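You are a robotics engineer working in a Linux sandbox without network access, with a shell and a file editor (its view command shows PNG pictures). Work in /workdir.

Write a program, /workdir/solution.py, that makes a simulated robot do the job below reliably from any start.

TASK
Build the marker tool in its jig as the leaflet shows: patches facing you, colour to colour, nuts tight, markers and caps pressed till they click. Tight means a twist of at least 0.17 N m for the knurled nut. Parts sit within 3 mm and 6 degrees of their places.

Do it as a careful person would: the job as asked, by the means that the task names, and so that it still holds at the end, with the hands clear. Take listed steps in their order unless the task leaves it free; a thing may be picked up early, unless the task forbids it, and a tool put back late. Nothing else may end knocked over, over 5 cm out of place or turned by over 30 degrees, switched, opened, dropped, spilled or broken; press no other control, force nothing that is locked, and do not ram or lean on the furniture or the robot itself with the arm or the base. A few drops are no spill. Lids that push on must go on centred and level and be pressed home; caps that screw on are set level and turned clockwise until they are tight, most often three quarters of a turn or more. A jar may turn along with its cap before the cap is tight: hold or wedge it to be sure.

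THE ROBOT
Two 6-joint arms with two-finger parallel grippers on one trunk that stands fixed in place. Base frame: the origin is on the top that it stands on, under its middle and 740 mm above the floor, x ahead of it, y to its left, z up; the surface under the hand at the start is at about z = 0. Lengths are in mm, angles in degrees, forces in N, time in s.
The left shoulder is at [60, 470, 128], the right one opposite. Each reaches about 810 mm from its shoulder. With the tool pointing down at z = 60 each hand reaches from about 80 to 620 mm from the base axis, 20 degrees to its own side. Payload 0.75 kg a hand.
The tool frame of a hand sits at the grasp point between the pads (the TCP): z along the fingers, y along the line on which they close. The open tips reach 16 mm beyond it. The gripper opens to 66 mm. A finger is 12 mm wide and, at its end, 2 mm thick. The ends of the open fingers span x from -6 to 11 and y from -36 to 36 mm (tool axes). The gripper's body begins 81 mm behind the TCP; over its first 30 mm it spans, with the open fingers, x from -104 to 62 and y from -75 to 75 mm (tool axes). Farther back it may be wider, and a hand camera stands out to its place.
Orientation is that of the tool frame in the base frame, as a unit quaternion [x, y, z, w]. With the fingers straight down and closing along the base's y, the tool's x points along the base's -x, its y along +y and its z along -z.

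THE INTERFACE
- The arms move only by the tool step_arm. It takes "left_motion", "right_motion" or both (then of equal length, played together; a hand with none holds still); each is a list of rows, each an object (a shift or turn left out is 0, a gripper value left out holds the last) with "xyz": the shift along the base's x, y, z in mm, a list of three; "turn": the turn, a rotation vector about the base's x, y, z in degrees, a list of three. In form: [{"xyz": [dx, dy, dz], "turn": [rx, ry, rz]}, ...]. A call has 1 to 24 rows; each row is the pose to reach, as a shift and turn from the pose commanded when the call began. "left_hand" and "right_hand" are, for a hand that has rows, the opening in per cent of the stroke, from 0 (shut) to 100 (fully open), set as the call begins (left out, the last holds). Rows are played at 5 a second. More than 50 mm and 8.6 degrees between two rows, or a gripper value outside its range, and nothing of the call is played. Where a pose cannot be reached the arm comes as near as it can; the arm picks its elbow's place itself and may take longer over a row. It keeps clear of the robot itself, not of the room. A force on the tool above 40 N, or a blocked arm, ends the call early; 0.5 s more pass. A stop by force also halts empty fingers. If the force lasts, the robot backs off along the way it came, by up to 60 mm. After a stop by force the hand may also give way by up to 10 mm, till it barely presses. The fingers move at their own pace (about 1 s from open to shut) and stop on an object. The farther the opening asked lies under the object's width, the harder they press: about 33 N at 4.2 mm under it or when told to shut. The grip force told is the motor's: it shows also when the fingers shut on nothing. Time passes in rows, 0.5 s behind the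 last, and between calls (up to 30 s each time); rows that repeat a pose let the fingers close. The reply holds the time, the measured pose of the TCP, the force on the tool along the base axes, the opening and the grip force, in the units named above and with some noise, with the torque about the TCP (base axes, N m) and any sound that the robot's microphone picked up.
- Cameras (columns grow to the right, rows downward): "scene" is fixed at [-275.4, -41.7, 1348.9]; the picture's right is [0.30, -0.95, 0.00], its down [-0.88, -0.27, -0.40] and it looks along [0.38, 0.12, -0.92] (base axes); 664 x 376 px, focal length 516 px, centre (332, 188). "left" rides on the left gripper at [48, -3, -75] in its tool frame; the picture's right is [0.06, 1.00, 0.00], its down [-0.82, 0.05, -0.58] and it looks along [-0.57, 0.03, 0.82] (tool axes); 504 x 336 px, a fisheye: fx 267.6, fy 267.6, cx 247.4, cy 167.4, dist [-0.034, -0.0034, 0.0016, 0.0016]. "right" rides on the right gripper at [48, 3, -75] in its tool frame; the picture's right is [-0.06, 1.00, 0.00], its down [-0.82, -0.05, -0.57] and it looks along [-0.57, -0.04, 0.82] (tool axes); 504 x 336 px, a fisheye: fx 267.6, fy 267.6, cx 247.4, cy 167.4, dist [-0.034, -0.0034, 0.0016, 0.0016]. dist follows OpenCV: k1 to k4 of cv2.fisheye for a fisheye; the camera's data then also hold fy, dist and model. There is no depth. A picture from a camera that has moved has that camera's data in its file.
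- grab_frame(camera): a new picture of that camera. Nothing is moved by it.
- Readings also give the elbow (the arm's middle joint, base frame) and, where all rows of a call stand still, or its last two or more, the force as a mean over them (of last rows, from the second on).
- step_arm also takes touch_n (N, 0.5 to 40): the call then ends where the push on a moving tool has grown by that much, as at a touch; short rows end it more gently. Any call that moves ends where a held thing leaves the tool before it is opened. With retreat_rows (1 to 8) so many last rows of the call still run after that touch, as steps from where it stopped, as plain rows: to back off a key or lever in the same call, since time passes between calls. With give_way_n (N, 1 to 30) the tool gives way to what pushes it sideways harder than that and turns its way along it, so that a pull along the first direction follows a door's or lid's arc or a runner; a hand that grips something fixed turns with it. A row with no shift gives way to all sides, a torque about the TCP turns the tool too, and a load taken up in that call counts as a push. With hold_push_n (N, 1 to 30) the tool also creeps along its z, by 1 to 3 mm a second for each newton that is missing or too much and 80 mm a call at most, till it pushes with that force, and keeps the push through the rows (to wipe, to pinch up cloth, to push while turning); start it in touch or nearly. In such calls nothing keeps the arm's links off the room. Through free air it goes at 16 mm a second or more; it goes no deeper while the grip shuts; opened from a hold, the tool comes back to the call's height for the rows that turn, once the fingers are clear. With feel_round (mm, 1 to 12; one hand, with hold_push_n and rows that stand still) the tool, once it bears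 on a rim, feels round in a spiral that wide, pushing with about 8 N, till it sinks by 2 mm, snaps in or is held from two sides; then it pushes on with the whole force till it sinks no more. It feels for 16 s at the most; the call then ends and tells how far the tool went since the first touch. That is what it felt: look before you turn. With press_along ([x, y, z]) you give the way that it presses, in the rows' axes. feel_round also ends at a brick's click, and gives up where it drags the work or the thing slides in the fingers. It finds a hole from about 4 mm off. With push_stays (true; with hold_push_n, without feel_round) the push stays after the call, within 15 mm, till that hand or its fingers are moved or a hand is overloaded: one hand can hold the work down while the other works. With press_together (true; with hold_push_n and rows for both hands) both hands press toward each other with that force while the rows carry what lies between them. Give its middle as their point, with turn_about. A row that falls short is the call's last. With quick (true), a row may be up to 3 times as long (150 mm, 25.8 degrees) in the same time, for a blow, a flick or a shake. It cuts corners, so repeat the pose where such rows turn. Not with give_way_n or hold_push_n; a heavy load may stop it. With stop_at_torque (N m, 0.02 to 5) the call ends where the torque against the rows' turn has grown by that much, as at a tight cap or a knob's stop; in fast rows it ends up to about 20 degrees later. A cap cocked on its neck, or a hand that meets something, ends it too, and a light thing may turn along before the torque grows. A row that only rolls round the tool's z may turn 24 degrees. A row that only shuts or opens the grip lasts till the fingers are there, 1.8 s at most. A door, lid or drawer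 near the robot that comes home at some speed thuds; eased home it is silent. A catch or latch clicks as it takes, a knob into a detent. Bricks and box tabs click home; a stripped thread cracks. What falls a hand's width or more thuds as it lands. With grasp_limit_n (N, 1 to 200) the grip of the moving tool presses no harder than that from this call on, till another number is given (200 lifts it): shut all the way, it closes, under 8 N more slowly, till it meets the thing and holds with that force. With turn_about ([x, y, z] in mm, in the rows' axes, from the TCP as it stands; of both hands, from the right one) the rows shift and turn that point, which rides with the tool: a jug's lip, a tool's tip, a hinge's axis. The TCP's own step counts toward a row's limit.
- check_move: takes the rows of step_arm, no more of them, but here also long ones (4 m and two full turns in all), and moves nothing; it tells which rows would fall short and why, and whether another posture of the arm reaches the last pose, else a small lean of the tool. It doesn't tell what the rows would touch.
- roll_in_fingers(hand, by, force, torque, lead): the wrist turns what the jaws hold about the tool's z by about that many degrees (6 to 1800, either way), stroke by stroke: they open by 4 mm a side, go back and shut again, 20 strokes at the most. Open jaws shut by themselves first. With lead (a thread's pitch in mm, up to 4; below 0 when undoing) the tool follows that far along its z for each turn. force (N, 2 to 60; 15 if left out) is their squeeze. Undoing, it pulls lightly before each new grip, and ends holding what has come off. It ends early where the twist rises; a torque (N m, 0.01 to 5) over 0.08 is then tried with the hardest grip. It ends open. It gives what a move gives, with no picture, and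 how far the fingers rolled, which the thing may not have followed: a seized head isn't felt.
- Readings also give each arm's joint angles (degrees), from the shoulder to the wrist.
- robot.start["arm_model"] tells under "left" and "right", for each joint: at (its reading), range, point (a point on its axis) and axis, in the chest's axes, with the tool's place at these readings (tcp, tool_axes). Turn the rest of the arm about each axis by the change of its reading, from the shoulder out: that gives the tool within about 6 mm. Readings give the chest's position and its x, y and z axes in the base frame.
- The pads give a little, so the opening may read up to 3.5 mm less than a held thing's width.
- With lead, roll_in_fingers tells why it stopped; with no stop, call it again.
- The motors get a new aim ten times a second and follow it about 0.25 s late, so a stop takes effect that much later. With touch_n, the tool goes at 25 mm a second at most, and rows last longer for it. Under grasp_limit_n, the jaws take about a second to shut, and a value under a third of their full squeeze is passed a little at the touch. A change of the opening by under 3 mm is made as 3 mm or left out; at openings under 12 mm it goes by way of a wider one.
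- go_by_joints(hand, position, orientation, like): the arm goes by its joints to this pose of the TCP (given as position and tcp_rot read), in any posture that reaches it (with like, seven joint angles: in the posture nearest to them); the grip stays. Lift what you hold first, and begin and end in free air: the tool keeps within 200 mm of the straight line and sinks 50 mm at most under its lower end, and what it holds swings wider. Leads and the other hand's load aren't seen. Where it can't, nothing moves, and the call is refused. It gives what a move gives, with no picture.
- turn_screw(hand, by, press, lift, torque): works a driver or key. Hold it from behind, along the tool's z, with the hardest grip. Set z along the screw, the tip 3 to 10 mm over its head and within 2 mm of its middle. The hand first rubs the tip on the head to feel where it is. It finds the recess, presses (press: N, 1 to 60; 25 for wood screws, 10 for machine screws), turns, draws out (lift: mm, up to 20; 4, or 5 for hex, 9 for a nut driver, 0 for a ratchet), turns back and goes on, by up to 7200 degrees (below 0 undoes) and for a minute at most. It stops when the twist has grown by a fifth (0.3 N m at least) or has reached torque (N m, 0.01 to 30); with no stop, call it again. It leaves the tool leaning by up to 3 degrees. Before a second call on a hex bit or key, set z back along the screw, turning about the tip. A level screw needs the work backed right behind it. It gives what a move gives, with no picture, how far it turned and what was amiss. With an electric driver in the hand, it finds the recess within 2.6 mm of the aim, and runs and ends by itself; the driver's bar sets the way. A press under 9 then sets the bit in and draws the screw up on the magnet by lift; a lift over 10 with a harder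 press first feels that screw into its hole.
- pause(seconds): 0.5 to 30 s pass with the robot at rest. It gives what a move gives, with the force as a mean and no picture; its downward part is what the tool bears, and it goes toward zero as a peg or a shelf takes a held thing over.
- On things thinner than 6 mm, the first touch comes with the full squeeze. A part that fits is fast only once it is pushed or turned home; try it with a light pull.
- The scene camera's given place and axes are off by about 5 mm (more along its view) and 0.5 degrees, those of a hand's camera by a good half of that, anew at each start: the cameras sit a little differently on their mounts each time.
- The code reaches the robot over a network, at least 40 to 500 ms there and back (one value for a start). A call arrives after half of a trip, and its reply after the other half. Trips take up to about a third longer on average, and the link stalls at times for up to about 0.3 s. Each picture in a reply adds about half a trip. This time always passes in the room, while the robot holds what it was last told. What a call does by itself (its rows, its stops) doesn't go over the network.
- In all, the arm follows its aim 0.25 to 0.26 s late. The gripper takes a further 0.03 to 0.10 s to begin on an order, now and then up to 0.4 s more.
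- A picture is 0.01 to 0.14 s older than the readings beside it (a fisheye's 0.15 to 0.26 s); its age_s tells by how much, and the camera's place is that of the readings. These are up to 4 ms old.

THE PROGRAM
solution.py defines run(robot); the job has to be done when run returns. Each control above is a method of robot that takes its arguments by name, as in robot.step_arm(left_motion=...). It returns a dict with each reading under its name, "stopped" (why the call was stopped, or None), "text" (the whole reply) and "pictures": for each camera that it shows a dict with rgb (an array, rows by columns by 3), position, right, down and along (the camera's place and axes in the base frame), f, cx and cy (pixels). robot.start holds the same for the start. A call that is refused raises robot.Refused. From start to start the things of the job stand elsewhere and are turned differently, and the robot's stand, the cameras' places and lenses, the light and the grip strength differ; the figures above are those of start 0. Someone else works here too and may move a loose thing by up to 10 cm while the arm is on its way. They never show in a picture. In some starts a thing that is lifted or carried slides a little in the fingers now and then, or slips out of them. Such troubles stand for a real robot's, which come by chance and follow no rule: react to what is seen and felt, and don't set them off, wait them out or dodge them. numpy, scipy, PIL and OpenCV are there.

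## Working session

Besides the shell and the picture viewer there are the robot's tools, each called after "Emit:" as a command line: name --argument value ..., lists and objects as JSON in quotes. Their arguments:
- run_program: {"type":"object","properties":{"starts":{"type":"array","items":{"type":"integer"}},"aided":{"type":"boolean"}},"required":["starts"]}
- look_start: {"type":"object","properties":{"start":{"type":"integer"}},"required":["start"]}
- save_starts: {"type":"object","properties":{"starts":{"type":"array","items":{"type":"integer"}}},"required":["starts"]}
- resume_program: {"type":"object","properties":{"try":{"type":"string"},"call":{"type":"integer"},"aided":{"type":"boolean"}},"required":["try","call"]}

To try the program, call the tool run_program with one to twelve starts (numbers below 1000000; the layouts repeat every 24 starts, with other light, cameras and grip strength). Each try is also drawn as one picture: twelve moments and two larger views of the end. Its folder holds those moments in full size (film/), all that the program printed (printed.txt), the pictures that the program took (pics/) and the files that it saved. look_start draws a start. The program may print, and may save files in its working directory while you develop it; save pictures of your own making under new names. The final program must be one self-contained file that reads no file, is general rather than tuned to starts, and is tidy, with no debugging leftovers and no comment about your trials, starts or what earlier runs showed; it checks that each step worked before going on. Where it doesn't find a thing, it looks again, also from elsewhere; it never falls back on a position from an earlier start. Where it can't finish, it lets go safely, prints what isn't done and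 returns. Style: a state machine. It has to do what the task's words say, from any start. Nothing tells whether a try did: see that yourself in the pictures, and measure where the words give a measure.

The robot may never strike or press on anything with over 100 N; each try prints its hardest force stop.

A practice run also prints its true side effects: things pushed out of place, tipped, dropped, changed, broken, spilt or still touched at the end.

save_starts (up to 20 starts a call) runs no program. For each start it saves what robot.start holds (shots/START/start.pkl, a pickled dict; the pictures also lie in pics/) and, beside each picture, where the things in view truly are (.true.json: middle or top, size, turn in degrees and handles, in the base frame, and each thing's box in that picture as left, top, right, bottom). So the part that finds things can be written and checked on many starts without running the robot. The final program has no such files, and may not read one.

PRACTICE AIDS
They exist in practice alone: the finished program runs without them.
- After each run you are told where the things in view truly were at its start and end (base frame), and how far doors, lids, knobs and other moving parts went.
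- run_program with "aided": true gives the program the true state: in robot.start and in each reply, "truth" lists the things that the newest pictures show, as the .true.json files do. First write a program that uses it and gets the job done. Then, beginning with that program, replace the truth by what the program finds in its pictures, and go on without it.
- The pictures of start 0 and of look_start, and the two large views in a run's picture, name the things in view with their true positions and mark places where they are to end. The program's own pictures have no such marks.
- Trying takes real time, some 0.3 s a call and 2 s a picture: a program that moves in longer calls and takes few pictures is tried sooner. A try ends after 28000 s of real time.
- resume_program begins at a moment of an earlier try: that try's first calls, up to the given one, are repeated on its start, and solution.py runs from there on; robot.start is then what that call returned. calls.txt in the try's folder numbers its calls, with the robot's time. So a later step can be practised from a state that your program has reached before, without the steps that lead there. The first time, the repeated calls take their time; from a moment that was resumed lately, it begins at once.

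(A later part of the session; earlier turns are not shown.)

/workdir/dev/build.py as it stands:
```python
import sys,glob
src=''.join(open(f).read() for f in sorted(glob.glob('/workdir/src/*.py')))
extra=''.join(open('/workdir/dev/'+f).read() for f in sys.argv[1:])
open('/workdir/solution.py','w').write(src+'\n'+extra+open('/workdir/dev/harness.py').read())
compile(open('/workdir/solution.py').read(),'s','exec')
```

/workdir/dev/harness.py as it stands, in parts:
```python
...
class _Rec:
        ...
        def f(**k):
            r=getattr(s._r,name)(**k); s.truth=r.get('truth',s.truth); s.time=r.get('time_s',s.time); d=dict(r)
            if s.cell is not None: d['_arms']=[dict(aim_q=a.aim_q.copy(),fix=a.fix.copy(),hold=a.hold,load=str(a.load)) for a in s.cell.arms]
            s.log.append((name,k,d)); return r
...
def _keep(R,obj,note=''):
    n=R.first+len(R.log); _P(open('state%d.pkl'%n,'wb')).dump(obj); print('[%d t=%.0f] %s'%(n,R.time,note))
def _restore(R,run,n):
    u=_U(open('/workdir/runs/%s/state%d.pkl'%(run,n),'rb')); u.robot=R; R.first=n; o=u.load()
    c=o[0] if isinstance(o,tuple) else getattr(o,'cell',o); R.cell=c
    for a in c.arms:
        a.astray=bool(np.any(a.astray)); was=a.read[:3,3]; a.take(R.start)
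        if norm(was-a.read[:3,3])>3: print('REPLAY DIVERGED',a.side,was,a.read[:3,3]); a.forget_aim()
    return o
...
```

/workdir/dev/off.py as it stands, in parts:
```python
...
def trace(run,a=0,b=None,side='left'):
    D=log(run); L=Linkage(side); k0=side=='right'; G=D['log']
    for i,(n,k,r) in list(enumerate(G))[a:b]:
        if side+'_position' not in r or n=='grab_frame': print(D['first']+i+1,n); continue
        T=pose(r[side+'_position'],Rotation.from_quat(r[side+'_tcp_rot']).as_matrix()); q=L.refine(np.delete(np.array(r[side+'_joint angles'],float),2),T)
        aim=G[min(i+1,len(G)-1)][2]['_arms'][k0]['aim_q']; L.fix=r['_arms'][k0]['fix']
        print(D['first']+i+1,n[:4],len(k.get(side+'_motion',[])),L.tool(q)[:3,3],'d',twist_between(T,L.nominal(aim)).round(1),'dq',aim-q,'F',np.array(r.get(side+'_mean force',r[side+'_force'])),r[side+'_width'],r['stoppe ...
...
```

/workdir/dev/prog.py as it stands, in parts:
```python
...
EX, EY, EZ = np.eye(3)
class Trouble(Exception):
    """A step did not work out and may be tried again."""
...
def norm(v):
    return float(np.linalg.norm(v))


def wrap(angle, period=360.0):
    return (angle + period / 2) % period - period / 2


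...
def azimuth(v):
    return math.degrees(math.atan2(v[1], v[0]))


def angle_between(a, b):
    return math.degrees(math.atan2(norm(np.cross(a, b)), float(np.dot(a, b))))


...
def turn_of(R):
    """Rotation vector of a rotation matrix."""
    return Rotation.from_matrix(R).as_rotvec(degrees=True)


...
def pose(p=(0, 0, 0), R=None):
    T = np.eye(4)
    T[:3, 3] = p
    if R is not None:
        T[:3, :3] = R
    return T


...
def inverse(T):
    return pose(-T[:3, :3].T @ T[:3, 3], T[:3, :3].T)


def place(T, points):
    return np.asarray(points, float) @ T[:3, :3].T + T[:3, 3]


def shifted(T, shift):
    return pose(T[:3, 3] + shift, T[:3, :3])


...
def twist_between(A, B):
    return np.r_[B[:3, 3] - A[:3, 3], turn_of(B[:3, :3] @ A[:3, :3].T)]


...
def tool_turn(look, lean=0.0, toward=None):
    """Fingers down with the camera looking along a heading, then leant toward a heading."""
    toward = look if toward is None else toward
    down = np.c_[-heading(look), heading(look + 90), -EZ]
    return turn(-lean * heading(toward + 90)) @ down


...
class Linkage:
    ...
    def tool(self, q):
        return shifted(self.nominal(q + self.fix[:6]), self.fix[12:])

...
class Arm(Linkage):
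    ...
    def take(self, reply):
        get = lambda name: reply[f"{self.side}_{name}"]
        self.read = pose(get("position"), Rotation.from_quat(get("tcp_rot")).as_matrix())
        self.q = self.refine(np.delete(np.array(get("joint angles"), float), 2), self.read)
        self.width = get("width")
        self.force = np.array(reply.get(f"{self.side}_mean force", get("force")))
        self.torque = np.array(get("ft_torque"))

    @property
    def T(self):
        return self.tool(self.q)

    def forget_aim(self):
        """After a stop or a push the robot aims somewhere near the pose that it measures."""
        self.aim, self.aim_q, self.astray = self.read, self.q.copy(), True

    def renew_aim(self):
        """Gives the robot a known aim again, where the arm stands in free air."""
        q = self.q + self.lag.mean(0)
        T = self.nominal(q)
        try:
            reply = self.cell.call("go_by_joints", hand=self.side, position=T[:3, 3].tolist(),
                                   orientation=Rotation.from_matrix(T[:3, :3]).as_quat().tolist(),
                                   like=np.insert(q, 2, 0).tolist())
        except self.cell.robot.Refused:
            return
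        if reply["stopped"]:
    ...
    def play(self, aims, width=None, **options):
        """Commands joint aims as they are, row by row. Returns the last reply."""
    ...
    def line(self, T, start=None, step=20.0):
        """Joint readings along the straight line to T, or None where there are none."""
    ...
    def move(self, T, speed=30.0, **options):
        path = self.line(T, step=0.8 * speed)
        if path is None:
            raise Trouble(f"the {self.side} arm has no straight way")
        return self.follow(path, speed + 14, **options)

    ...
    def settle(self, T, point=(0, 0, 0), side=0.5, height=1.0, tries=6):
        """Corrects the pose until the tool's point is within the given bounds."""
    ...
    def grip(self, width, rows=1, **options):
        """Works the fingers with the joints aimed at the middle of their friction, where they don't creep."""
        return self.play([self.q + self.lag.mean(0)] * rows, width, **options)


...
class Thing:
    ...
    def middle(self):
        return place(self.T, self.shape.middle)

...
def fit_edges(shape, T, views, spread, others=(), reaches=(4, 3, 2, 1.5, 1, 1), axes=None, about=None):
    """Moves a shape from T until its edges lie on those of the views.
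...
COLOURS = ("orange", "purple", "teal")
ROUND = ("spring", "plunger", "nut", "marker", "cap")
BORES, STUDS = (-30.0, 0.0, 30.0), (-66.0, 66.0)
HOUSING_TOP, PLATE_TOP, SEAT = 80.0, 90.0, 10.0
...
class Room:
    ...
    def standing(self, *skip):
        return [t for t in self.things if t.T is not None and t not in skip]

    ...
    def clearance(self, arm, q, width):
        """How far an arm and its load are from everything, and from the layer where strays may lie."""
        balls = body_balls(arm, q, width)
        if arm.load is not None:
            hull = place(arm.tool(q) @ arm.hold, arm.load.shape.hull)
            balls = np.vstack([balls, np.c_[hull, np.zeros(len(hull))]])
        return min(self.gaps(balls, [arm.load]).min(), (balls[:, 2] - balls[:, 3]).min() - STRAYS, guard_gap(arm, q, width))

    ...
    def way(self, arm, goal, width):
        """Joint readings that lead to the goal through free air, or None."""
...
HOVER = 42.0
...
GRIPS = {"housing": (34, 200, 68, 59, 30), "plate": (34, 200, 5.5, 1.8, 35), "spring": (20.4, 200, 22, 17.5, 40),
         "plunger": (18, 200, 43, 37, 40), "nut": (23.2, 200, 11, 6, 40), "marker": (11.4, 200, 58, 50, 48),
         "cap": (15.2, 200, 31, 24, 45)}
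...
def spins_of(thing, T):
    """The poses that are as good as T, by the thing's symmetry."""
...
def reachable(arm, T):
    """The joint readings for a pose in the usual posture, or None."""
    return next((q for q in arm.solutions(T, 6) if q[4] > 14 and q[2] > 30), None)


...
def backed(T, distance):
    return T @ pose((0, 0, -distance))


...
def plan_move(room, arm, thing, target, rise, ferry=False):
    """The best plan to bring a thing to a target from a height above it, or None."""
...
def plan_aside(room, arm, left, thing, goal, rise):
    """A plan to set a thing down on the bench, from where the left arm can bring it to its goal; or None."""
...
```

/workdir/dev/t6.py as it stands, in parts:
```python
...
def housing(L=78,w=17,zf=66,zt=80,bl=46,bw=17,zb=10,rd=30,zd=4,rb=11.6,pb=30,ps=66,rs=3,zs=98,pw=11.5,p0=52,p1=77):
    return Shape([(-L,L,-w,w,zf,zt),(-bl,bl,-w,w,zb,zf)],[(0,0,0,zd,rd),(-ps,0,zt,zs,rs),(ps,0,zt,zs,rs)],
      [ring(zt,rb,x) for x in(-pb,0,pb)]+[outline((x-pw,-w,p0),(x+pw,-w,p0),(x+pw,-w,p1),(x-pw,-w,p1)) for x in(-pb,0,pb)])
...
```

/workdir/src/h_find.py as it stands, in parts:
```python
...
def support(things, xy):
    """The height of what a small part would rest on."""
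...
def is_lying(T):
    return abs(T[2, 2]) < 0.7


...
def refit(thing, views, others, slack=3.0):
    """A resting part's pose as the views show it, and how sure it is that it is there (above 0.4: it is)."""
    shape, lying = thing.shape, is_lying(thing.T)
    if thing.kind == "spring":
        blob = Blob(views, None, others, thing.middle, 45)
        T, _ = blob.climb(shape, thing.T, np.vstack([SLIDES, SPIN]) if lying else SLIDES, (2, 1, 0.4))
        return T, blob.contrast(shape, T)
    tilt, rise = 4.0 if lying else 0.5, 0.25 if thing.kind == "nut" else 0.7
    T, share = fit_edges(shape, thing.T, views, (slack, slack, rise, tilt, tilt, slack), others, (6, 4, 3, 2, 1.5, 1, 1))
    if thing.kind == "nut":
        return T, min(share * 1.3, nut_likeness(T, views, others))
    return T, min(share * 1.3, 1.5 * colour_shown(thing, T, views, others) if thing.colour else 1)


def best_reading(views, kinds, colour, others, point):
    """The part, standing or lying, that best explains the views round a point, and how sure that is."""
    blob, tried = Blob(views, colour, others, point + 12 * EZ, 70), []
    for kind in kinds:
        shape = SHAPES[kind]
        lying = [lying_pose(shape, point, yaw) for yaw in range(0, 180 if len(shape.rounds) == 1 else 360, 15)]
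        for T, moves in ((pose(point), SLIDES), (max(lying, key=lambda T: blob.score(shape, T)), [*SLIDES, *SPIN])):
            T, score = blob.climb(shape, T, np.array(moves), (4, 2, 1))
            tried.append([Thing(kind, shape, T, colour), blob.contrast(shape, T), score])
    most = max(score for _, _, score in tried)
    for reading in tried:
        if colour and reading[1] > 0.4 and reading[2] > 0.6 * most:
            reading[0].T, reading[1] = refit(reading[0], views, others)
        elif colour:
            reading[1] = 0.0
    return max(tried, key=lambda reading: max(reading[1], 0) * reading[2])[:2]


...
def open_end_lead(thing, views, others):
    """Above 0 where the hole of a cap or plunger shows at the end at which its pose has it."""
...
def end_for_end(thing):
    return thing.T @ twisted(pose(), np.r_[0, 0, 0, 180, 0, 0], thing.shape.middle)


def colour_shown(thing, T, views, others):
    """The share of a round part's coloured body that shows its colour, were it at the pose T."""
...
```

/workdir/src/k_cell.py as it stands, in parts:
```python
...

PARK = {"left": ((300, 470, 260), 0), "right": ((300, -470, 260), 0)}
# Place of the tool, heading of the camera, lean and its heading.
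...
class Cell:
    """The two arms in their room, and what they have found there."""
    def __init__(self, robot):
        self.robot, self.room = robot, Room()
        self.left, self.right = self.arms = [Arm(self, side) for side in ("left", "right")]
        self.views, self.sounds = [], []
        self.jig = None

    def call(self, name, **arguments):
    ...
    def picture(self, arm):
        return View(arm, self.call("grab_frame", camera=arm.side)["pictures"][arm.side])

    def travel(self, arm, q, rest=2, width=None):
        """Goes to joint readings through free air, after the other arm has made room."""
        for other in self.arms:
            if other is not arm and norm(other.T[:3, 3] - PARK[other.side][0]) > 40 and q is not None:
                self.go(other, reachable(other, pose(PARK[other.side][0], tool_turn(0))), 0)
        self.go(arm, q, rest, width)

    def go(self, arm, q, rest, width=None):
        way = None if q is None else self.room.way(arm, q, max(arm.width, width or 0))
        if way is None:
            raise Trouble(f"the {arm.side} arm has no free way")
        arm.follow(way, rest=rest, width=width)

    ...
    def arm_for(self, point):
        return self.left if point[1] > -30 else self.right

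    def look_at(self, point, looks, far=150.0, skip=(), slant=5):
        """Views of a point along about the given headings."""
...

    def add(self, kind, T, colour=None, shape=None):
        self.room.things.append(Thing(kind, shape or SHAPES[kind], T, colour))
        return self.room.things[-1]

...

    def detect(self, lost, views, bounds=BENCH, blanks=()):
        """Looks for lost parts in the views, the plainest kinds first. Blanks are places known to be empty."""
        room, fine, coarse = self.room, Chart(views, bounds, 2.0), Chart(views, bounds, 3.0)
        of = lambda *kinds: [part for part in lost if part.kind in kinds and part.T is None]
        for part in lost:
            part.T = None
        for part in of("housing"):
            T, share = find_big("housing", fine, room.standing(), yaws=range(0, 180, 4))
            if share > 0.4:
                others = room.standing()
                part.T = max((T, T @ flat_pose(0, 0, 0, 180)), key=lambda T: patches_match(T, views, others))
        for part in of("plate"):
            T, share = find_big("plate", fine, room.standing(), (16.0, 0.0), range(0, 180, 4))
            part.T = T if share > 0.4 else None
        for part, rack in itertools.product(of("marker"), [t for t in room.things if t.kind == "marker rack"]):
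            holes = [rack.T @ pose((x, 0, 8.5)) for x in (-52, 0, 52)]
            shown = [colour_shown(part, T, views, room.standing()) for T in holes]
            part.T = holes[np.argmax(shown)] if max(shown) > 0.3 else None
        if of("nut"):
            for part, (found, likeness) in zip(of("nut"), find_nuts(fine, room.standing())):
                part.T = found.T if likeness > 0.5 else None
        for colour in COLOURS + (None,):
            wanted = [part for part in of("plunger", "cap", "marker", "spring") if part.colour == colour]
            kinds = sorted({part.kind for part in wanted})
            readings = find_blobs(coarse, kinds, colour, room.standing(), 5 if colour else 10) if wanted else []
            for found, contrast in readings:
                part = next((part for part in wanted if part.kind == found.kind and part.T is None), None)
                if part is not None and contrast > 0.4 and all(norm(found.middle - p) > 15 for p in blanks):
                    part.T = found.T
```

```bash
cd /workdir; nproc; free -g | head -2; cat > src/l_hands.py <<'E'


# ------------------------------------------------------------------ handling

STROKE = 160.0


class Lost(Trouble):
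    """A part is not where it was thought to be."""


class Hand:
    """One arm taking one part and bringing it somewhere, by a plan."""

    def __init__(self, cell, part, plan):
        self.cell, self.room, self.part, self.plan, self.arm = cell, cell.room, part, plan, plan.arm
        self.goal = plan.target

    @property
    def holding(self):
        return self.arm.opening == 0 and -5 < self.arm.width - GRIPS[self.part.kind][0] < 2.5

    @property
    def held_point(self):
        return EZ * GRIPS[self.part.kind][2]

    @property
    def part_pose(self):
        return self.arm.T @ self.arm.hold

    @property
    def height(self):
        return self.part_pose[2, 3] - self.goal[2, 3]

    def tool_at(self, above):
        """The tool's pose with the part at a height above its goal."""
        return shifted(self.goal, above * EZ) @ inverse(self.arm.hold)

    def pick(self):
        arm, part, plan = self.arm, self.part, self.plan
        _, squeeze, _, _, lift = GRIPS[part.kind]
        spin = inverse(part.T) @ plan.source
        grasp = lambda: part.T @ spin @ inverse(plan.hold)
        self.cell.travel(arm, reachable(arm, backed(grasp(), HOVER)), width=plan.opening)
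        views = []
        for distance in (20, 0):
            views.append(self.cell.picture(arm))
            T, sure = refit(part, views, self.room.standing(part))
            print("  pick", part, twist_between(part.T, T), round(sure, 2))  # DEV
            if sure < 0.4:
                raise Lost(f"the {part} is not where it was")
            part.T = T
            arm.move(backed(grasp(), distance), 14, rest=2)
        arm.settle(grasp(), side=0.9, height=0.9, tries=4)
        arm.grip(0, 5, grasp_limit_n=squeeze)
        hold = inverse(arm.T) @ part.T @ spin
        print("  grip", arm.width, twist_between(plan.hold, hold))  # DEV
        if not self.holding:
            raise Lost(f"the {part} is not between the fingers")
        arm.load, arm.hold = part, shifted(hold, -place(hold, self.held_point)[1] * EY)
        arm.move(shifted(arm.T, lift * EZ), 12, rest=2)
        self.look()

    def look(self):
        """Takes a picture, and from it how the part sits in the fingers."""
        arm, part = self.arm, self.part
        view = self.cell.picture(arm)
        if not self.holding:
            raise Lost(f"the {part} has left the fingers")
        if not part.shape.clear:
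            fits = [fit_edges(part.shape, shifted(view.tool @ arm.hold, -slid * EZ), [view], (1.5, 0.5, 1.5, 1, 3, 1),
                              reaches=(8, 5, 3, 2, 1.5, 1, 1), axes=view.tool[:3, :3], about=self.held_point)
                    for slid in (0, 5, 10)]
            T, share = max(fits, key=lambda fit: fit[1] + 0.05 * (fit is fits[0]))
            print("  hold", twist_between(arm.hold, inverse(view.tool) @ T), np.round([f[1] for f in fits], 2), arm.width)  # DEV
            if share > 0.25:
                arm.hold = inverse(view.tool) @ T
        return view

    def carry(self, rise):
        self.cell.travel(self.arm, reachable(self.arm, self.tool_at(rise)))

    def align(self, entry, anchor, tip=(0, 0, 0)):
        """Brings the part to just above where it enters, measuring it against the anchor on the way."""
        arm, planned = self.arm, self.plan.target
        for above, side in ((entry + 11, 2.0), (entry + 4, 0.7)):
            arm.move(self.tool_at(above), 14, rest=2)
            arm.settle(self.tool_at(above), place(arm.hold, tip), side, 2.0, 3)
            view = self.look()
            T, share = fit_edges(anchor.shape, anchor.T, [view], (0.7, 0.7, 0.5, 0.1, 0.1, 0.2), self.room.standing(anchor))
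            if share > 0.3:
                self.goal = shifted(planned, place(T @ inverse(anchor.T), planned[:3, 3]) - planned[:3, 3])
            print("  anchor", twist_between(planned, self.goal), round(share, 2))  # DEV
        ok = arm.settle(self.tool_at(entry + 3), place(arm.hold, tip), 0.4, 1.5)
        print("  aligned", ok, place(self.part_pose, tip) - place(self.goal, tip), turn_of(self.part_pose[:3, :3] @ self.goal[:3, :3].T))  # DEV

    def sink(self, above, speed=4.0):
        """Lowers the part toward a height above its goal. Returns the height that it gets to."""
        reply = self.arm.move(self.tool_at(above), speed, free=False)
        print("  sink", above, twist_between(self.goal, self.part_pose), self.arm.force, reply["stopped"], reply.get("sound"))  # DEV
        if not self.holding:
            raise Lost(f"the {self.part} has left the fingers")
        return self.height

    def feel(self, force, wide):
        """Presses the part down, feeling round for the way in."""
        reply = self.arm.play([self.arm.aim_q] * 2, hold_push_n=force, feel_round=wide, press_along=[0, 0, -1])
        print("  feel", twist_between(self.goal, self.part_pose), (reply["stopped"] or "")[:150], reply.get("sound"))  # DEV
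        return self.height

    def insert(self, entry, force=5):
        """Takes the part from just above its entry down to its goal."""
        if self.sink(entry - 7, 3) > entry - 5 or self.arm.force[2] > 9:
            if self.feel(force, 3) > entry - 7 and self.feel(force, 5) > entry - 7:
                raise Trouble(f"the {self.part} does not go in")
        if self.height > 1.5:
            self.sink(0)

    def roll(self, q6, step, **options):
        """Turns the last joint alone, by a step a row."""
        first = self.arm.aim_q
        angles = np.linspace(first[5], q6, math.ceil(abs(q6 - first[5]) / step) + 2)[1:]
        reply = self.arm.play([np.r_[first[:5], angle] for angle in (*angles, q6)], **options)
        if options: print("  roll", round(self.arm.q[5]), self.arm.force, self.arm.torque, (reply["stopped"] or "")[:70], reply.get("sound"))  # DEV
        return reply

    def regrip(self, q6, force):
        """Lets go of a nut on its stud, looks where it is and takes it again with the wrist turned back."""
        arm, nut = self.arm, self.part
        arm.load = None
        arm.grip(34, 3)
        nut.T, share = fit_edges(nut.shape, nut.T, [self.cell.picture(arm)], (0.7, 0.7, 2, 1, 1, 1), reaches=(6, 4, 3, 2, 1.5, 1))
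        print("  nut", twist_between(self.goal, nut.T), round(share, 2), arm.T[:3, 3] - nut.T[:3, 3])  # DEV
        nut.T = shifted(self.goal, np.clip(nut.T[2, 3] - self.goal[2, 3], 0, 6) * EZ)
        self.roll(q6, 22)
        arm.settle(pose(nut.T[:3, 3] + self.plan.hold[2, 3] * EZ, arm.T[:3, :3]), side=1, height=1.2, tries=3)
        arm.grip(0, 3, grasp_limit_n=force)
        if not self.holding:
            raise Lost("the nut is not on its stud")

    def run_down(self):
        """Spins a nut down its stud, stroke by stroke, till it meets its seat."""
        self.roll(-STROKE, 20, stop_at_torque=0.2)
        for _ in range(11):
            self.regrip(STROKE, 15)
            if self.roll(-STROKE, 20, stop_at_torque=0.2)["stopped"]:
                return
        raise Trouble("the nut does not run down its stud")

    def set_down(self):
        self.carry(50)
        self.arm.move(self.tool_at(12), 14, rest=2)
        self.look()
        self.arm.settle(self.tool_at(5), side=2, height=1.5, tries=2)
        self.sink(-0.3, 3)
        self.release()

    def release(self):
        arm = self.arm
        arm.grip(None, 2)
        arm.load = None
        arm.grip(self.plan.release, 4, grasp_limit_n=200)
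        arm.move(backed(arm.T, HOVER), 12, rest=2)

    def withdraw(self, rise):
        """Takes the hand out of a tight place, with the part if it still holds it. Returns whether it does."""
        arm, part = self.arm, self.part
        arm.grip(None, 2)
        if arm.load is not None and not self.holding:
            arm.load = None
            part.T = shifted(part.T, min(self.room.top_under(part) - part.T[2, 3], 0) * EZ)
        if arm.load is None and arm.opening == 0 and arm.width > 2:
            arm.grip(arm.width + 10, 4, grasp_limit_n=200)
        T = backed(arm.T, HOVER) if arm.load is None else shifted(arm.T, np.clip(rise - self.height, 0, 70) * EZ)
        if self.room.clearance(arm, arm.q, arm.width) < 15 and arm.line(T) is not None:
            arm.move(T, 10, rest=2)
        return arm.load is not None
E
cat > src/m_job.py <<'E'


# ------------------------------------------------------------------- the job

# For each kind: its height in the housing when let go, how far above that it enters, and its carrying height.
FITS = {"housing": (0, 10, 90), "spring": (64.5, 15.5, 45), "plunger": (46.5, 33.5, 65), "plate": (80, 18, 50),
        "nut": (90, 8, 40), "marker": (70, 26, 55), "cap": (150, 42, 65)}
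MOST_TROUBLES = 9


class Step:
    """A part, and where along the housing it belongs."""

    def __init__(self, part, x=0.0):
        self.part, self.x = part, x
        self.done, self.lost, self.troubles, self.blanks = False, False, 0, []


class Job:
    """The state machine. Each state is a method that returns the next one."""

    def __init__(self, robot):
        self.cell = cell = Cell(robot)
        self.room = cell.room
        coloured = lambda kind: [Step(cell.add(kind, None, colour), x) for colour, x in zip(COLOURS, BORES)][::-1]
        self.steps = ([Step(cell.add("housing", None))] + [Step(cell.add("spring", None), x) for x in BORES]
                      + coloured("plunger") + [Step(cell.add("plate", None))]
                      + [Step(cell.add("nut", None), x) for x in STUDS] + coloured("marker") + coloured("cap"))
        self.step, self.housing = self.steps[0], self.steps[0].part
        self.hand = self.trouble = None
        self.aside = False

    def run(self, state=None):
        state = state or self.survey
        for _ in range(60 * len(self.steps)):
            try:
                state = state()
            except (Trouble, self.cell.robot.Refused) as trouble:
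                print(f"trouble: {trouble}")
                self.trouble, state = trouble, self.recover
            if state is None:
                break
        undone = [str(step.part) for step in self.steps if not step.done]
        print("not done: " + ", ".join(undone) if undone else "the marker tool is built")

    @property
    def part(self):
        return self.step.part

    @property
    def goal(self):
        frame = self.housing.T if self.steps[0].done else self.cell.jig.T @ pose(SEAT * EZ)
        return frame @ pose((self.step.x, 0, FITS[self.part.kind][0]))

    @property
    def anchor(self):
        """The thing that takes the part."""
        if self.part is self.housing:
            return self.cell.jig
        kind = {"nut": "plate", "marker": "plunger", "cap": "marker"}.get(self.part.kind, "housing")
        return next(s.part for s in self.steps if s.part.kind == kind and s.part.colour in (None, self.part.colour))

    def survey(self):
        parts = [step.part for step in self.steps]
        self.cell.survey()
        self.cell.detect(parts, self.cell.views)
        print([str(s.part) for s in self.steps if s.part.T is None])  # DEV
        self.cell.fill_rack([part for part in parts if part.kind == "marker"])
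        return self.choose

    def choose(self):
        self.hand = None
        _keep(self.cell.robot, self, str(self.step and self.step.part))  # DEV
        pending = [step for step in self.steps if not step.done]
        if not pending:
            return self.finish
        unseen = [step for step in pending if step.part.T is None and step.troubles < 2]
        in_the_way = [step for step in pending[1:] if pending[0].part is self.housing and self.on_jig(step.part)]
        self.step = (unseen + in_the_way + pending)[0]
        self.aside = self.step is not pending[0]
        if _STOP(self): return None  # DEV
        return self.search if self.step.lost or self.part.T is None else self.inspect

    def on_jig(self, part):
        return part.T is not None and np.all(np.abs(place(inverse(self.cell.jig.T), part.middle)[:2]) < (105, 50))

    def search(self):
        """Looks for the part round where it was last seen, then all over the bench for all that is missing."""
        cell, part, step = self.cell, self.part, self.step
        if part.T is not None:
            x, y, _ = point = part.middle * (1, 1, 0)
            out = azimuth(point - cell.arm_for(point).shoulder)
            views = cell.look_at(point, out + np.array([-80, -25, 25, 80]), 230, self.room.things)
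            cell.detect([part], views, (x - 140, x + 140, y - 140, y + 140), step.blanks)
        if part.T is None:
            missing = [s.part for s in self.steps if not s.done and s.part.T is None]
            cell.detect(missing, cell.comb(), blanks=step.blanks)
        if part.T is None:
            raise Trouble(f"the {part} was not found")
        print("  found", part, part.middle)  # DEV
        step.lost = False
        return self.choose

    def inspect(self):
        """Looks closely at a spring, which shows faintly, and at the ends of a part that lies."""
        part = self.part
        if part.kind == "spring":
            point = np.r_[part.middle[:2], support(self.room.standing(), part.middle[:2])]
            out = azimuth(point - self.cell.arm_for(point).shoulder)
            views = self.cell.look_at(part.middle, (out - 50, out + 50), skip=[part], slant=22)
            found, sure = best_reading(views, ("spring",), None, self.room.standing(part), point)
            print("  inspect", part, found.middle, is_lying(found.T), len(views), round(sure, 2))  # DEV
            if sure < 0.4:
                self.step.blanks.append(part.middle)
                raise Lost("there is no spring where one was thought to be")
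            part.T = found.T
        elif is_lying(part.T):
            views = self.cell.look_at(part.middle, azimuth(part.axis) + np.array([0, 180]), skip=[part], slant=22)
            T, sure = refit(part, views, self.room.standing(part))
            if sure < 0.4:
                raise Lost(f"the {part} is not where it was")
            part.T = T
            print("  inspect", part, len(views), round(sure, 2), open_end_lead(part, views, self.room.standing(part)))  # DEV
            if part.kind != "marker" and open_end_lead(part, views, self.room.standing(part)) < 0:
                part.T = end_for_end(part)
        return self.plan

    def plan(self):
        """Plans to bring the part to its place or, failing that, to where the left arm can get at it."""
        cell, part, rise = self.cell, self.part, FITS[self.part.kind][2]
        plan = None if self.aside else plan_move(self.room, cell.left, part, self.goal, rise)
        self.aside = plan is None
        for arm in sorted(cell.arms, key=lambda arm: norm(part.middle - arm.shoulder)):
            plan = plan or plan_aside(self.room, arm, cell.left, part, self.goal, rise)
        if plan is None:
            raise Trouble(f"there is no way to take the {part}")
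        print(part, plan.arm.side, "aside" * self.aside, "cost %.1f lean %.0f" % (plan.cost, angle_between(plan.hold[:3, 2], -EZ)), plan.opening, plan.release)  # DEV
        self.hand = Hand(cell, part, plan)
        return self.pick

    def pick(self):
        self.hand.pick()
        return self.set_aside if self.aside else self.fit

    def set_aside(self):
        self.hand.set_down()
        return self.choose

    def fit(self):
        hand, kind = self.hand, self.part.kind
        _, entry, rise = FITS[kind]
        hand.carry(rise)
        hand.align(entry, self.anchor, (0, 0, 65 * (kind == "housing")))
        if _STOP(self, "aligned"): return None  # DEV
        if kind == "housing":
            hand.sink(3)
            hand.sink(-3)
        elif kind == "nut":
            hand.sink(4.5, 3)
            return self.screw
        else:
            hand.insert(entry)
        hand.release()
        return self.check

    def screw(self):
        self.hand.run_down()
        if _STOP(self, "seated"): return None  # DEV
        self.hand.release()
        return self.check

    def check(self):
        """Makes sure by sight that the part is in its place."""
        cell, part = self.cell, self.part
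        self.hand = None
        if part.kind == "spring":
            cell.picture(cell.left)
            part.T, self.step.done = None, True
            return self.choose
        goal, others = self.goal, self.room.standing(part)
        part.T = max(spins_of(part, goal), key=lambda T: np.trace(T[:3, :3].T @ part.T[:3, :3]))
        views = [] if part is self.housing else [cell.picture(cell.left)]
        for looks in ((-50, 50), (-90, 0)) if part is self.housing else ((), (-50, 50)):
            views += cell.look_at(part.middle + 10 * EZ, looks, 170, self.room.things, 22)
            T, share = seated_pose(part, views, others)
            print("  check", twist_between(part.T, T), round(share, 2))  # DEV
            if share > 0.3 and norm(T[:3, 3] - goal[:3, 3]) < 3 and angle_between(T[:3, 2], goal[:3, 2]) < 4:
                part.T, self.step.done = T if part is self.housing else shifted(part.T, (T[2, 3] - goal[2, 3]) * EZ), True
                return self.choose
        if share > 0.3:
            part.T = T
            raise Trouble(f"the {part} is not seated")
        raise Lost(f"the {part} is not in its place")

    def recover(self):
        """Gets the hand clear, and goes on from what it holds."""
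        step, hand = self.step, self.hand
        step.troubles += 1
        if step.troubles > MOST_TROUBLES:
            return self.finish if step.troubles < MOST_TROUBLES + 3 else None
        if self.cell.jig is None:
            return self.survey
        had = hand is not None and hand.arm.load is not None
        if hand is not None and hand.withdraw(FITS[self.part.kind][2]):
            return self.set_aside if self.aside else self.fit
        step.lost = had or isinstance(self.trouble, Lost)
        return self.choose

    def finish(self):
        self.cell.park()
        return None


def run(robot):
    Job(robot).run()
E
python3 - <<'E'
p='/workdir/src/k_cell.py'; s=open(p).read()
s=s.replace('''        self.views, self.sounds = [], []
        self.jig = None
''','''        self.views, self.combings = [], 0
        self.jig = None
''')
s=s.replace('''            if other is not arm and norm(other.T[:3, 3] - PARK[other.side][0]) > 40 and q is not None:
                self.go(other, reachable(other, pose(PARK[other.side][0], tool_turn(0))), 0)
        self.go(arm, q, rest, width)
''','''            if other is not arm and q is not None:
                self.park(other)
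        self.go(arm, q, rest, width)

    def park(self, arm):
        if norm(arm.T[:3, 3] - PARK[arm.side]) > 40:
            self.go(arm, reachable(arm, pose(PARK[arm.side], tool_turn(0))), 0)
''')
s=s.replace('''PARK = {"left": ((300, 470, 260), 0), "right": ((300, -470, 260), 0)}''','''PARK = {"left": (300, 470, 260), "right": (300, -470, 260)}''')
s=s.replace('''    def add(self, kind''','''    def comb(self):
        """Closer views of the whole bench, from other sides each time."""
        self.combings += 1
        views = []
        for row, y in enumerate(range(540, -240, -130)):
            for column, x in enumerate((150, 310, 470)[::1 - 2 * (row % 2)]):
                point = np.array([x, y, 0.0])
                swing = wrap(100 * (row + column) + 70 * self.combings, 240)
                views += self.look_at(point, [azimuth(point - self.arm_for(point).shoulder) + swing], 240, self.room.things)
        return views

    def add(self, kind''')
s=s.replace('''        for part, rack in itertools.product(of("marker"), [t for t in room.things if t.kind == "marker rack"]):
            holes = [rack.T @ pose((x, 0, 8.5)) for x in (-52, 0, 52)]
            shown = [colour_shown(part, T, views, room.standing()) for T in holes]
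            part.T = holes[np.argmax(shown)] if max(shown) > 0.3 else None
''','''        for part in of("marker"):
            shown = [colour_shown(part, T, views, room.standing()) for T in self.holes]
            part.T = self.holes[np.argmax(shown)] if max(shown, default=0) > 0.3 else None
''')
s=s.replace('''    def detect(self''','''    @property
    def holes(self):
        return [t.T @ pose((x, 0, 8.5)) for t in self.room.things if t.kind == "marker rack" for x in (-52, 0, 52)]

    def fill_rack(self, markers):
        """Takes markers that did not show to stand in the rack's other holes, till a closer look tells."""
        free = [T for T in self.holes if all(m.T is None or norm(m.T - T) > 5 for m in markers)]
        for marker, T in zip([m for m in markers if m.T is None], free):
            marker.T = T

    def detect(self''')
open(p,'w').write(s)
p='/workdir/src/m_job.py'; s=open(p).read()
s=s.replace('''        self.cell.park()
''','''        for arm in self.cell.arms:
            self.cell.park(arm)
''')
open(p,'w').write(s)
p='/workdir/src/l_hands.py'; s=open(p).read()
s=s.replace("part.T = shifted(part.T, min(self.room.top_under(part) - part.T[2, 3], 0) * EZ)","part.T = shifted(part.T, (10 - place(part.T, part.shape.rims)[:, 2].min()) * EZ)")
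open(p,'w').write(s)
p='/workdir/src/h_find.py'; s=open(p).read()
s=s.replace('''    tilt, rise = 4.0 if lying else 0.5, 0.25 if thing.kind == "nut" else 0.7
''','''    tilt, rise = 0.5 if thing.kind in ROUND and not lying else 4.0, 0.25 if thing.kind == "nut" else 0.7
''')
s=s.replace('''def best_reading(''','''def seated_pose(thing, views, others):
    """The pose of a part that is in its place or stands proud of it, and the share of its edges found."""
    side = 0.7 if thing.kind in ROUND else 2.5
    fits = [fit_edges(thing.shape, shifted(thing.T, up * EZ), views, (side, side, 3, 2, 2, 2), others, (6, 4, 3, 2, 1.5, 1, 1))
            for up in (0, 5, 10, 16)]
    return max(fits, key=lambda fit: fit[1] + 0.05 * (fit is fits[0]))


def best_reading(''')
open(p,'w').write(s)
E
cat > dev/x6.py <<'E'
_LIMIT=1200
def _STOP(job,where=None): return where=='seated'
def tyaw(robot): return [(t['yaw'],t['centre']) for t in robot.truth if 'nut' in t['name'] and t['centre'][2]>50]
def run(robot):
    job=_restore(robot,'027_start26',313); c=job.cell; arm=c.left; c.right.astray=True; S=job.steps; c.combings=0
    for s in S: s.lost=False
    for s in S[4:7]: s.part.T=job.housing.T@pose((s.x,0,46))
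    S[8].part,S[9].part=S[9].part,S[8].part
    c.detect([s.part for s in S if s.part.kind=='marker'],c.views)
    job.run(job.choose); h=job.hand; nut=h.part
    _keep(robot,job,'nut seated')
    h.regrip(60,200); print(tyaw(robot))
    for k in range(14):
        r=h.roll(arm.aim_q[5]-2,2); 
        if k%2: c.picture(arm)
        print(round(arm.aim_q[5],1),round(arm.q[5],1),arm.torque,r.get('sound'),tyaw(robot))
        if arm.torque[2]>0.45: break
    h.release(); job.check(); _keep(robot,job,'tight')
E
python3 dev/build.py x6.py
```

```text
2
               total        used        free      shared  buff/cache   available
Mem:               3           0           3           0           0           3
```

Emit:
resume_program --try "027_start26" --call 313 --aided true

```text
start 26: the program ran to its end; ended at 814 s after 128 calls; force stops 0; side effects: none; picture: runs/032_start26/film.png
truly, at the start (base frame, mm): tool housing middle [402.0, 161.0, 49.0], turned 169.0 degrees; retaining plate middle [393.0, 430.0, 21.0], turned -67.0 degrees; coil spring middle [171.0, 155.0, 15.0], turned 155.0 degrees; orange plunger middle [528.0, 539.0, 25.0], turned 155.0 degrees; coil spring middle [173.0, 358.0, 15.0], turned 122.0 degrees; purple plunger middle [120.0, 267.0, 25.0], turned 130.0 degrees; coil spring middle [516.0, 466.0, 15.0], turned 14.0 degrees; teal plunger middle [439.0, 243.0, 25.0], turned -77.0 degrees; orange marker middle [405.0, -19.0, 69.0], turned 96.0 degrees; orange marker cap middle [258.0, -62.0, 8.0], turned 118.0 degrees; purple marker middle [411.0, -70.0, 69.0], turned 96.0 degrees; purple marker cap middle [308.0, 66.0, 8.0], turned -36.0 degrees; teal marker middle [399.0, 33.0, 69.0], turned 96.0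 degrees; teal marker cap middle [105.0, 3.0, 8.0], turned 72.0 degrees; knurled nut middle [204.0, 58.0, 8.0], turned -116.0 degrees; knurled nut middle [430.0, -145.0, 8.0], turned 127.0 degrees
truly, at the end (base frame, mm): tool housing middle [270.0, 215.0, 59.0], turned -90.0 degrees; retaining plate middle [270.0, 215.0, 95.0], turned -90.0 degrees; orange plunger middle [271.0, 245.0, 81.0], turned 107.0 degrees; purple plunger middle [270.0, 215.0, 81.0], turned 128.0 degrees; teal plunger middle [270.0, 185.0, 81.0], turned -88.0 degrees; orange marker middle [405.0, -19.0, 69.0], turned 96.0 degrees; orange marker cap middle [258.0, -62.0, 8.0], turned 118.0 degrees; purple marker middle [411.0, -70.0, 69.0], turned 96.0 degrees; purple marker cap middle [308.0, 66.0, 8.0], turned -36.0 degrees; teal marker middle [399.0, 33.0, 69.0], turned 96.0 degrees; teal marker cap middle [105.0, 3.0, 8.0], turned 72.0 degrees; knurled nut middle [270.0, 281.0, 108.0], turned -145.0 degrees; knurled nut middle [430.0, -145.0, 8.0], turned 127.0 degrees; clamp bar middle [368.0, -541.0, 8.0], turned -91.0 degrees; peg board middle [365.0, 418.0, 10.0], turned -67.0 degrees; contour slice middle [325.0, -310.0, 31.0], turned -91.0 degrees
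 -2.5 -0.2] [0.05 0.   0.03]  None
  nut [ 0.01 -0.52  3.18  0.91 -0.01  0.  ] 0.59 [ 0.28 -0.25 23.55]
  roll -160 [ 4.6 -4.   2.9] [0.23 0.23 0.07]  None
  nut [ 0.13 -0.9   2.47  0.87 -0.17 -0.  ] 0.59 [ 0.97  0.15 22.78]
  roll -160 [ 0.5 -1.8 -0.9] [0.19 0.02 0.02]  None
  nut [-0.07 -0.48  1.83  0.76  0.11  0.  ] 0.58 [ 0.38  0.15 21.63]
  roll -160 [ 0.4 -1.8  0. ] [0.02 0.12 0.06]  None
  nut [-0.32 -0.82  0.85  0.56  0.23  0.  ] 0.59 [ 0.83  0.39 23.02]
  roll -160 [ 3.  -1.8  0.4] [-0.09  0.06  0.08]  None
  nut [-0.2  -0.67 -0.29  0.49  0.26  0.  ] 0.58 [ 0.03  0.63 23.78]
  roll -160 [ 2.  -3.  -0.6] [0.23 0.23 0.05]  None
  nut [ 0.12 -0.76 -1.2   0.43  0.12  0.  ] 0.55 [-0.68  0.73 23.2 ]
  roll -74 [ 3.2  0.8 -0.8] [-0.19 -0.13 -0.29] stopped in row 14 (left hand): the torque grew by the amount asked; th None
not done: nut, nut, teal marker, purple marker, orange marker, teal cap, purple cap, orange cap
[405 t=766] nut seated
  nut [ 0.68 -1.04 -0.97  0.17  0.82  0.  ] 0.54 [ 2.98  7.27 24.17]
[(-132.0, [270.0, 281.0, 108.0])]
60.9 62.2 [ 0.08 -0.03  0.32] None [(-133.0, [270.0, 281.0, 108.0])]
58.9 60.2 [0.16 0.06 0.35] None [(-135.0, [270.0, 281.0, 108.0])]
56.9 58.4 [0.11 0.05 0.41] None [(-137.0, [270.0, 281.0, 108.0])]
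54.9 56.5 [0.14 0.   0.42] None [(-139.0, [270.0, 281.0, 108.0])]
52.9 54.5 [0.14 0.08 0.39] None [(-140.0, [270.0, 281.0, 108.0])]
50.9 52.5 [-0.21 -0.35  0.33] None [(-141.0, [270.0, 281.0, 108.0])]
48.9 50.6 [-0.12 -0.1   0.35] None [(-142.0, [270.0, 281.0, 109.0])]
46.9 48.2 [ 0.06 -0.05  0.38] None [(-142.0, [271.0, 281.0, 109.0])]
44.9 46.4 [-0.53 -0.03  0.33] None [(-143.0, [271.0, 281.0, 109.0])]
42.9 44.7 [-0.37 -0.04  0.4 ] None [(-144.0, [271.0, 281.0, 109.0])]
40.9 42.8 [-0.31  0.    0.42] None [(-144.0, [271.0, 281.0, 109.0])]
38.9 40.7 [-0.3  -0.04  0.39] None [(-145.0, [271.0, 281.0, 109.0])]
36.9 37.9 [-0.12 -0.19  0.36] None [(-145.0, [271.0, 281.0, 109.0])]
34.9 36.0 [-0.35 -0.03  0.3 ] None [(-146.0, [271.0, 281.0, 109.0])]
  check [-0.1  -0.14  2.52 -0.48 -4.23 -0.03] 0.54
  check [ 1.17 -0.   -0.2   2.4  -4.56  0.  ] 0.52
Traceback (most recent call last):
  File "solution.py", line 2136, in run
    try: _run0(R)
         ~~~~~^^^
  File "solution.py", line 2092, in run
    h.release(); job.check(); _keep(robot,job,'tight')
                 ~~~~~~~~~^^
  File "solution.py", line 2049, in check
    raise Trouble(f"the {part} is not seated")
<run_path>.Trouble: the nut is not seated

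real 177 s cpu 6 s
```

```bash
cd /workdir; head -45 runs/032_start26/printed.txt; python3 - <<'E'
import sys; sys.path.insert(0,'dev')
from off import *
trace('032_start26',88,112)
E
```

```text
[313 t=0] plate
plate left  cost 4.4 lean 0 54 54
  pick plate [ 0.87  0.53  0.38 -0.18  0.49 -0.11] 1
  pick plate [-0.15 -0.11  0.2  -0.14  0.42  0.04] 1
  grip 32.9 [-0.47 -1.49  0.5   0.21  0.13  0.  ]
  hold [ 0.05  0.7   0.61  0.14 -0.23  0.18] [0.8  0.8  0.34] 32.9
  hold [-0.2  -0.05  0.07  0.47  0.    0.01] [0.71 0.71 0.42] 32.9
  anchor [0. 0. 0. 0. 0. 0.] 0.0
  hold [ 0.05  0.02 -0.04 -0.19  0.05 -0.01] [0.74 0.74 0.4 ] 32.9
  anchor [0. 0. 0. 0. 0. 0.] 0.0
  aligned True [ 0.    0.13 20.01] [-0.23  0.12  0.23]
  sink 11 [ 0.3  -0.19 11.21  0.1  -0.22 -0.15] [ 1.1 -1.7  3.6] None None
  sink 0 [ 0.24 -0.12  0.75 -0.22 -0.23 -0.02] [ 1.2 -2.   5.4] None None
  check [ 0.19 -0.51 -1.76 -0.56 -0.36 -0.19] 0.74
[337 t=632] plate
nut left  cost 4.0 lean 0 43.2 43.2
  pick nut [ 0.56  0.12 -0.14  0.33 -0.08 -0.  ] 0.68
  pick nut [ 0.3  -0.1  -0.37  0.64  0.22  0.08] 0.75
  grip 21.3 [-0.68 -0.33 -0.05  0.04 -0.15 -0.05]
  hold [ 0.76  0.78  0.68 -0.11 -0.13 -0.  ] [0.53 0.52 0.47] 21.3
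  hold [ 1.    0.07 -1.98 -0.    0.01 -0.  ] [0.57 0.54 0.31] 21.3
  anchor [-0.65 -0.51  0.61  0.    0.    0.  ] 0.64
  hold [ 0.37 -0.06 -1.11  0.08 -0.21  0.  ] [0.61 0.58 0.32] 21.3
  anchor [-0.36 -0.29  0.74  0.    0.    0.  ] 0.62
  aligned True [ 0.23  0.02 11.01] [0.01 0.   0.05]
  sink 4.5 [ 0.9   0.45  6.02  0.02 -0.17 -0.09] [2.3 0.4 7.2] None None
  roll -160 [-0.5  1.8 11.8] [-0.07 -0.08  0.05]  None
  nut [   0.57   -1.4     4.7     1.09    1.57 -111.19] 0.57 [-0.8   0.56 19.12]
  roll -160 [ 1.  -2.5 -0.2] [0.05 0.   0.03]  None
  nut [ 0.01 -0.52  3.18  0.91 -0.01  0.  ] 0.59 [ 0.28 -0.25 23.55]
  roll -160 [ 4.6 -4.   2.9] [0.23 0.23 0.07]  None
  nut [ 0.13 -0.9   2.47  0.87 -0.17 -0.  ] 0.59 [ 0.97  0.15 22.78]
  roll -160 [ 0.5 -1.8 -0.9] [0.19 0.02 0.02]  None
  nut [-0.07 -0.48  1.83  0.76  0.11  0.  ] 0.58 [ 0.38  0.15 21.63]
  roll -160 [ 0.4 -1.8  0. ] [0.02 0.12 0.06]  None
  nut [-0.32 -0.82  0.85  0.56  0.23  0.  ] 0.59 [ 0.83  0.39 23.02]
  roll -160 [ 3.  -1.8  0.4] [-0.09  0.06  0.08]  None
  nut [-0.2  -0.67 -0.29  0.49  0.26  0.  ] 0.58 [ 0.03  0.63 23.78]
  roll -160 [ 2.  -3.  -0.6] [0.23 0.23 0.05]  None
  nut [ 0.12 -0.76 -1.2   0.43  0.12  0.  ] 0.55 [-0.68  0.73 23.2 ]
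  roll -74 [ 3.2  0.8 -0.8] [-0.19 -0.13 -0.29] stopped in row 14 (left hand): the torque grew by the amount asked; th None
not done: nut, nut, teal marker, purple marker, orange marker, teal cap, purple cap, orange cap
[405 t=766] nut seated
  nut [ 0.68 -1.04 -0.97  0.17  0.82  0.  ] 0.54 [ 2.98  7.27 24.17]
[(-132.0, [270.0, 281.0, 108.0])]
402 grab_frame
403 step 17 [268.6  278.33 123.77] d [ 1.7 -1.8  5.5 -0.7 -0.9  0.4] dq [ 0.1  -0.66 -0.44 -0.1  -0.03  0.5 ] F [-0.2 -1.  -1.5] 33.6 
404 step 3 [269.3  278.73 124.06] d [ 0.6 -2.   5.3 -0.9 -0.7 -0.2] dq [ 0.11 -0.76 -0.33  0.17 -0.02 -0.14] F [ 2.78 -1.87 -0.22] 22.0 
405 step 18 [274.22 285.5  124.05] d [-0. -0.  0.  0. -0.  0.] dq [0. 0. 0. 0. 0. 0.] F [ 3.2  0.8 -0.8] 18.5 stopped in row 14 (left hand): the torque grew by the amount asked; the commanded pose is now the measured one
406 step 3 [273.22 284.39 124.87] d [ 2.3 -0.5  4.8 -0.6 -1.1 -1. ] dq [-0.04 -0.74 -0.24 -0.31 -0.23 -0.93] F [-1.43  1.76 -5.31] 34.6 
407 grab_frame
408 step 9 [271.52 283.91 125.99] d [ 3.9 -0.   3.6 -1.3 -0.8 -0.9] dq [-0.87 -0.72 -0.04  0.49 -0.84 -1.87] F [-2.6  1.4 -4.8] 34.6 
409 step 2 [266.76 274.09 126.8 ] d [ 3.9 -1.2  0.  -0.8 -0.1 -1. ] dq [-0.71  0.2  -0.23  0.48 -0.73 -1.88] F [-5.5  6.5 -3.4] 34.6 
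410 go_b 0 [266.57 274.19 127.  ] d [ 1.4 -1.7  5.5 -0.8 -0.8 -0. ] dq [ 0.08 -0.71 -0.39 -0.05 -0.04  0.08] F [-0.6  0.1 -2.4] 34.6 
411 step 2 [269.43 278.08 123.  ] d [ 1.2  0.8  0.1 -0.1 -0.2  0. ] dq [-0.2  -0.08  0.06 -0.13 -0.19 -0.11] F [-1.3 -1.1  4.5] 34.6 
412 step 3 [269.13 277.78 122.91] d [ 1.6 -1.3  5.8 -0.7 -0.7 -0.1] dq [-0.07 -0.68 -0.5   0.06  0.17 -0.19] F [0.51 0.83 0.16] 21.3 
413 step 3 [269.24 277.78 123.01] d [ 1.5 -1.3  5.7 -0.7 -0.7 -1.3] dq [ 0.   -0.71 -0.44 -0.04  0.11 -1.26] F [ 0.3 -0.6 -0.2] 21.3 
414 step 3 [269.34 277.68 123.11] d [ 1.4 -1.2  5.6 -0.6 -0.7 -1.3] dq [-0.   -0.7  -0.44 -0.03  0.14 -1.32] F [ 1.5 -2.7 -0.2] 21.3 
415 grab_frame
416 step 3 [269.43 277.68 123.11] d [ 1.3 -1.2  5.6 -0.7 -0.6 -1.4] dq [-0.05 -0.73 -0.41  0.06  0.11 -1.43] F [ 1.2 -1.5  0.4] 21.3 
417 step 3 [269.54 277.68 123.22] d [ 1.2 -1.2  5.5 -0.5 -0.6 -1.6] dq [ 0.01 -0.65 -0.47 -0.01  0.23 -1.61] F [ 1.2 -2.  -0.2] 21.3 
418 grab_frame
419 step 3 [269.64 277.68 123.31] d [ 1.1 -1.2  5.4 -0.6 -0.7 -1.5] dq [ 0.03 -0.72 -0.37 -0.01  0.1  -1.52] F [ 2.4 -1.5  0.3] 21.3 
420 step 3 [269.54 277.58 123.42] d [ 1.2 -1.1  5.3 -0.5 -0.6 -1.6] dq [ 0.05 -0.62 -0.45 -0.09  0.22 -1.52] F [ 0.6 -1.2  0. ] 21.7 
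421 grab_frame
422 step 3 [269.35 277.57 123.52] d [ 1.4 -1.1  5.2 -0.5 -0.8 -1.8] dq [ 0.08 -0.71 -0.34 -0.17  0.01 -1.62] F [ 3.4 -2.9  1.6] 21.7 
423 step 3 [269.26 277.57 123.43] d [ 1.5 -1.1  5.3 -0.4 -0.9 -1.6] dq [ 0.17 -0.66 -0.4  -0.34  0.09 -1.29] F [-0.4 -2.4  0.4] 22.0 
424 grab_frame
425 step 3 [269.06 277.57 123.44] d [ 1.7 -1.1  5.3 -0.4 -0.8 -1.7] dq [ 0.14 -0.61 -0.46 -0.33  0.14 -1.49] F [-0.5 -0.5  0. ] 22.0 
```

```bash
cd /workdir; python3 - <<'E'
p='/workdir/src/l_hands.py'; s=open(p).read()
a=s.index("    def run_down(self):"); b=s.index("    def set_down(self):")
s=s[:a]+'''    def screw(self):
        """Spins a nut down its stud, stroke by stroke, and tightens it on its seat."""
        self.roll(-STROKE, 20, stop_at_torque=0.15)
        for _ in range(12):
            self.regrip(STROKE, 15)
            if self.roll(-STROKE, 20, stop_at_torque=0.15)["stopped"] and self.tighten():
                return
        raise Trouble("the nut does not get tight")

    def tighten(self):
        """Turns the nut slowly with a firm grip. Returns whether it bears the twist."""
        arm, firm = self.arm, 0
        self.regrip(60, 200)
        for _ in range(12):
            self.roll(arm.aim_q[5] - 3, 3)
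            firm = firm + 1 if arm.torque[2] > TIGHT else 0
            print("  tighten", arm.torque[2])  # DEV
            if firm == 2:
                self.roll(arm.q[5], 3)
                return True
        return False

'''+s[b:]
s=s.replace("STROKE = 160.0\n","STROKE = 160.0\nTIGHT = 0.28  # N m as read, of which the wrist's own friction takes up to 0.08\n")
s=s.replace('''            fits = [fit_edges(part.shape, shifted(view.tool @ arm.hold, -slid * EZ), [view], (1.5, 0.5, 1.5, 1, 3, 1),
                              reaches=(8, 5, 3, 2, 1.5, 1, 1), axes=view.tool[:3, :3], about=self.held_point)
                    for slid in (0, 5, 10)]
''','''            spread = (0.4, 0.3, 0.6, 0.5, 1.5, 0.5) if part.kind == "nut" else (1.2, 0.4, 1.2, 1, 3, 1)
            fits = [fit_edges(part.shape, shifted(view.tool @ self.taken, -slid * EZ), [view], spread,
                              reaches=(8, 5, 3, 2, 1.5, 1, 1), axes=view.tool[:3, :3], about=self.held_point)
                    for slid in (0, 4, 9)]
''')
s=s.replace("        self.goal = plan.target\n","        self.goal, self.taken = plan.target, None\n")
s=s.replace('''        arm.load, arm.hold = part, shifted(hold, -place(hold, self.held_point)[1] * EY)
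''','''        self.taken = shifted(hold, -place(hold, self.held_point)[1] * EY)
        arm.load, arm.hold = part, self.taken
''')
s=s.replace('print("  hold", twist_between(arm.hold,','print("  hold", twist_between(self.taken,')
open(p,'w').write(s)
p='/workdir/src/m_job.py'; s=open(p).read()
s=s.replace("self.hand.run_down()","self.hand.screw()").replace('''        if _STOP(self, "seated"): return None  # DEV\n''','')
s=s.replace('''part.T, self.step.done = T if part is self.housing else shifted(part.T, (T[2, 3] - goal[2, 3]) * EZ), True''','''part.T, self.step.done = T if part is self.housing else part.T, True''')
open(p,'w').write(s)
p='/workdir/src/h_find.py'; s=open(p).read()
s=s.replace('''    side = 0.7 if thing.kind in ROUND else 2.5
    fits = [fit_edges(thing.shape, shifted(thing.T, up * EZ), views, (side, side, 3, 2, 2, 2), others, (6, 4, 3, 2, 1.5, 1, 1))
''','''    spread = (0.5, 0.5, 3, 0.4, 0.4, 0.4) if thing.kind in ROUND else (2, 2, 3, 2, 2, 2)
    fits = [fit_edges(thing.shape, shifted(thing.T, up * EZ), views, spread, others, (6, 4, 3, 2, 1.5, 1, 1))
''')
open(p,'w').write(s)
E
cat > dev/x7.py <<'E'
_LIMIT=1200
def _STOP(job,where=None): return job.part.kind=='marker' and where=='aligned'
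def tr(robot,*names): return [(t['name'],t['centre'],t['tilt']) for t in robot.truth if t['name'] in names]
def run(robot):
    job=_restore(robot,'032_start26',405); c=job.cell; arm=c.left; S=job.steps; h=job.hand
    print(h.tighten()); h.release(); job.check(); S[9].done=True
    job.run(job.choose); h=job.hand; _keep(robot,job,'marker aligned')
    for above in (24,20,16,12,8,4,0,-4,-8,-12):
        h.sink(above,3); c.picture(arm); print(tr(robot,'teal marker','teal plunger'))
        if arm.force[2]>28: break
    h.release(); c.picture(arm); print(tr(robot,'teal marker','teal plunger')); _keep(robot,job,'marker in')
E
python3 dev/build.py x7.py
```

```text
(no output)
```

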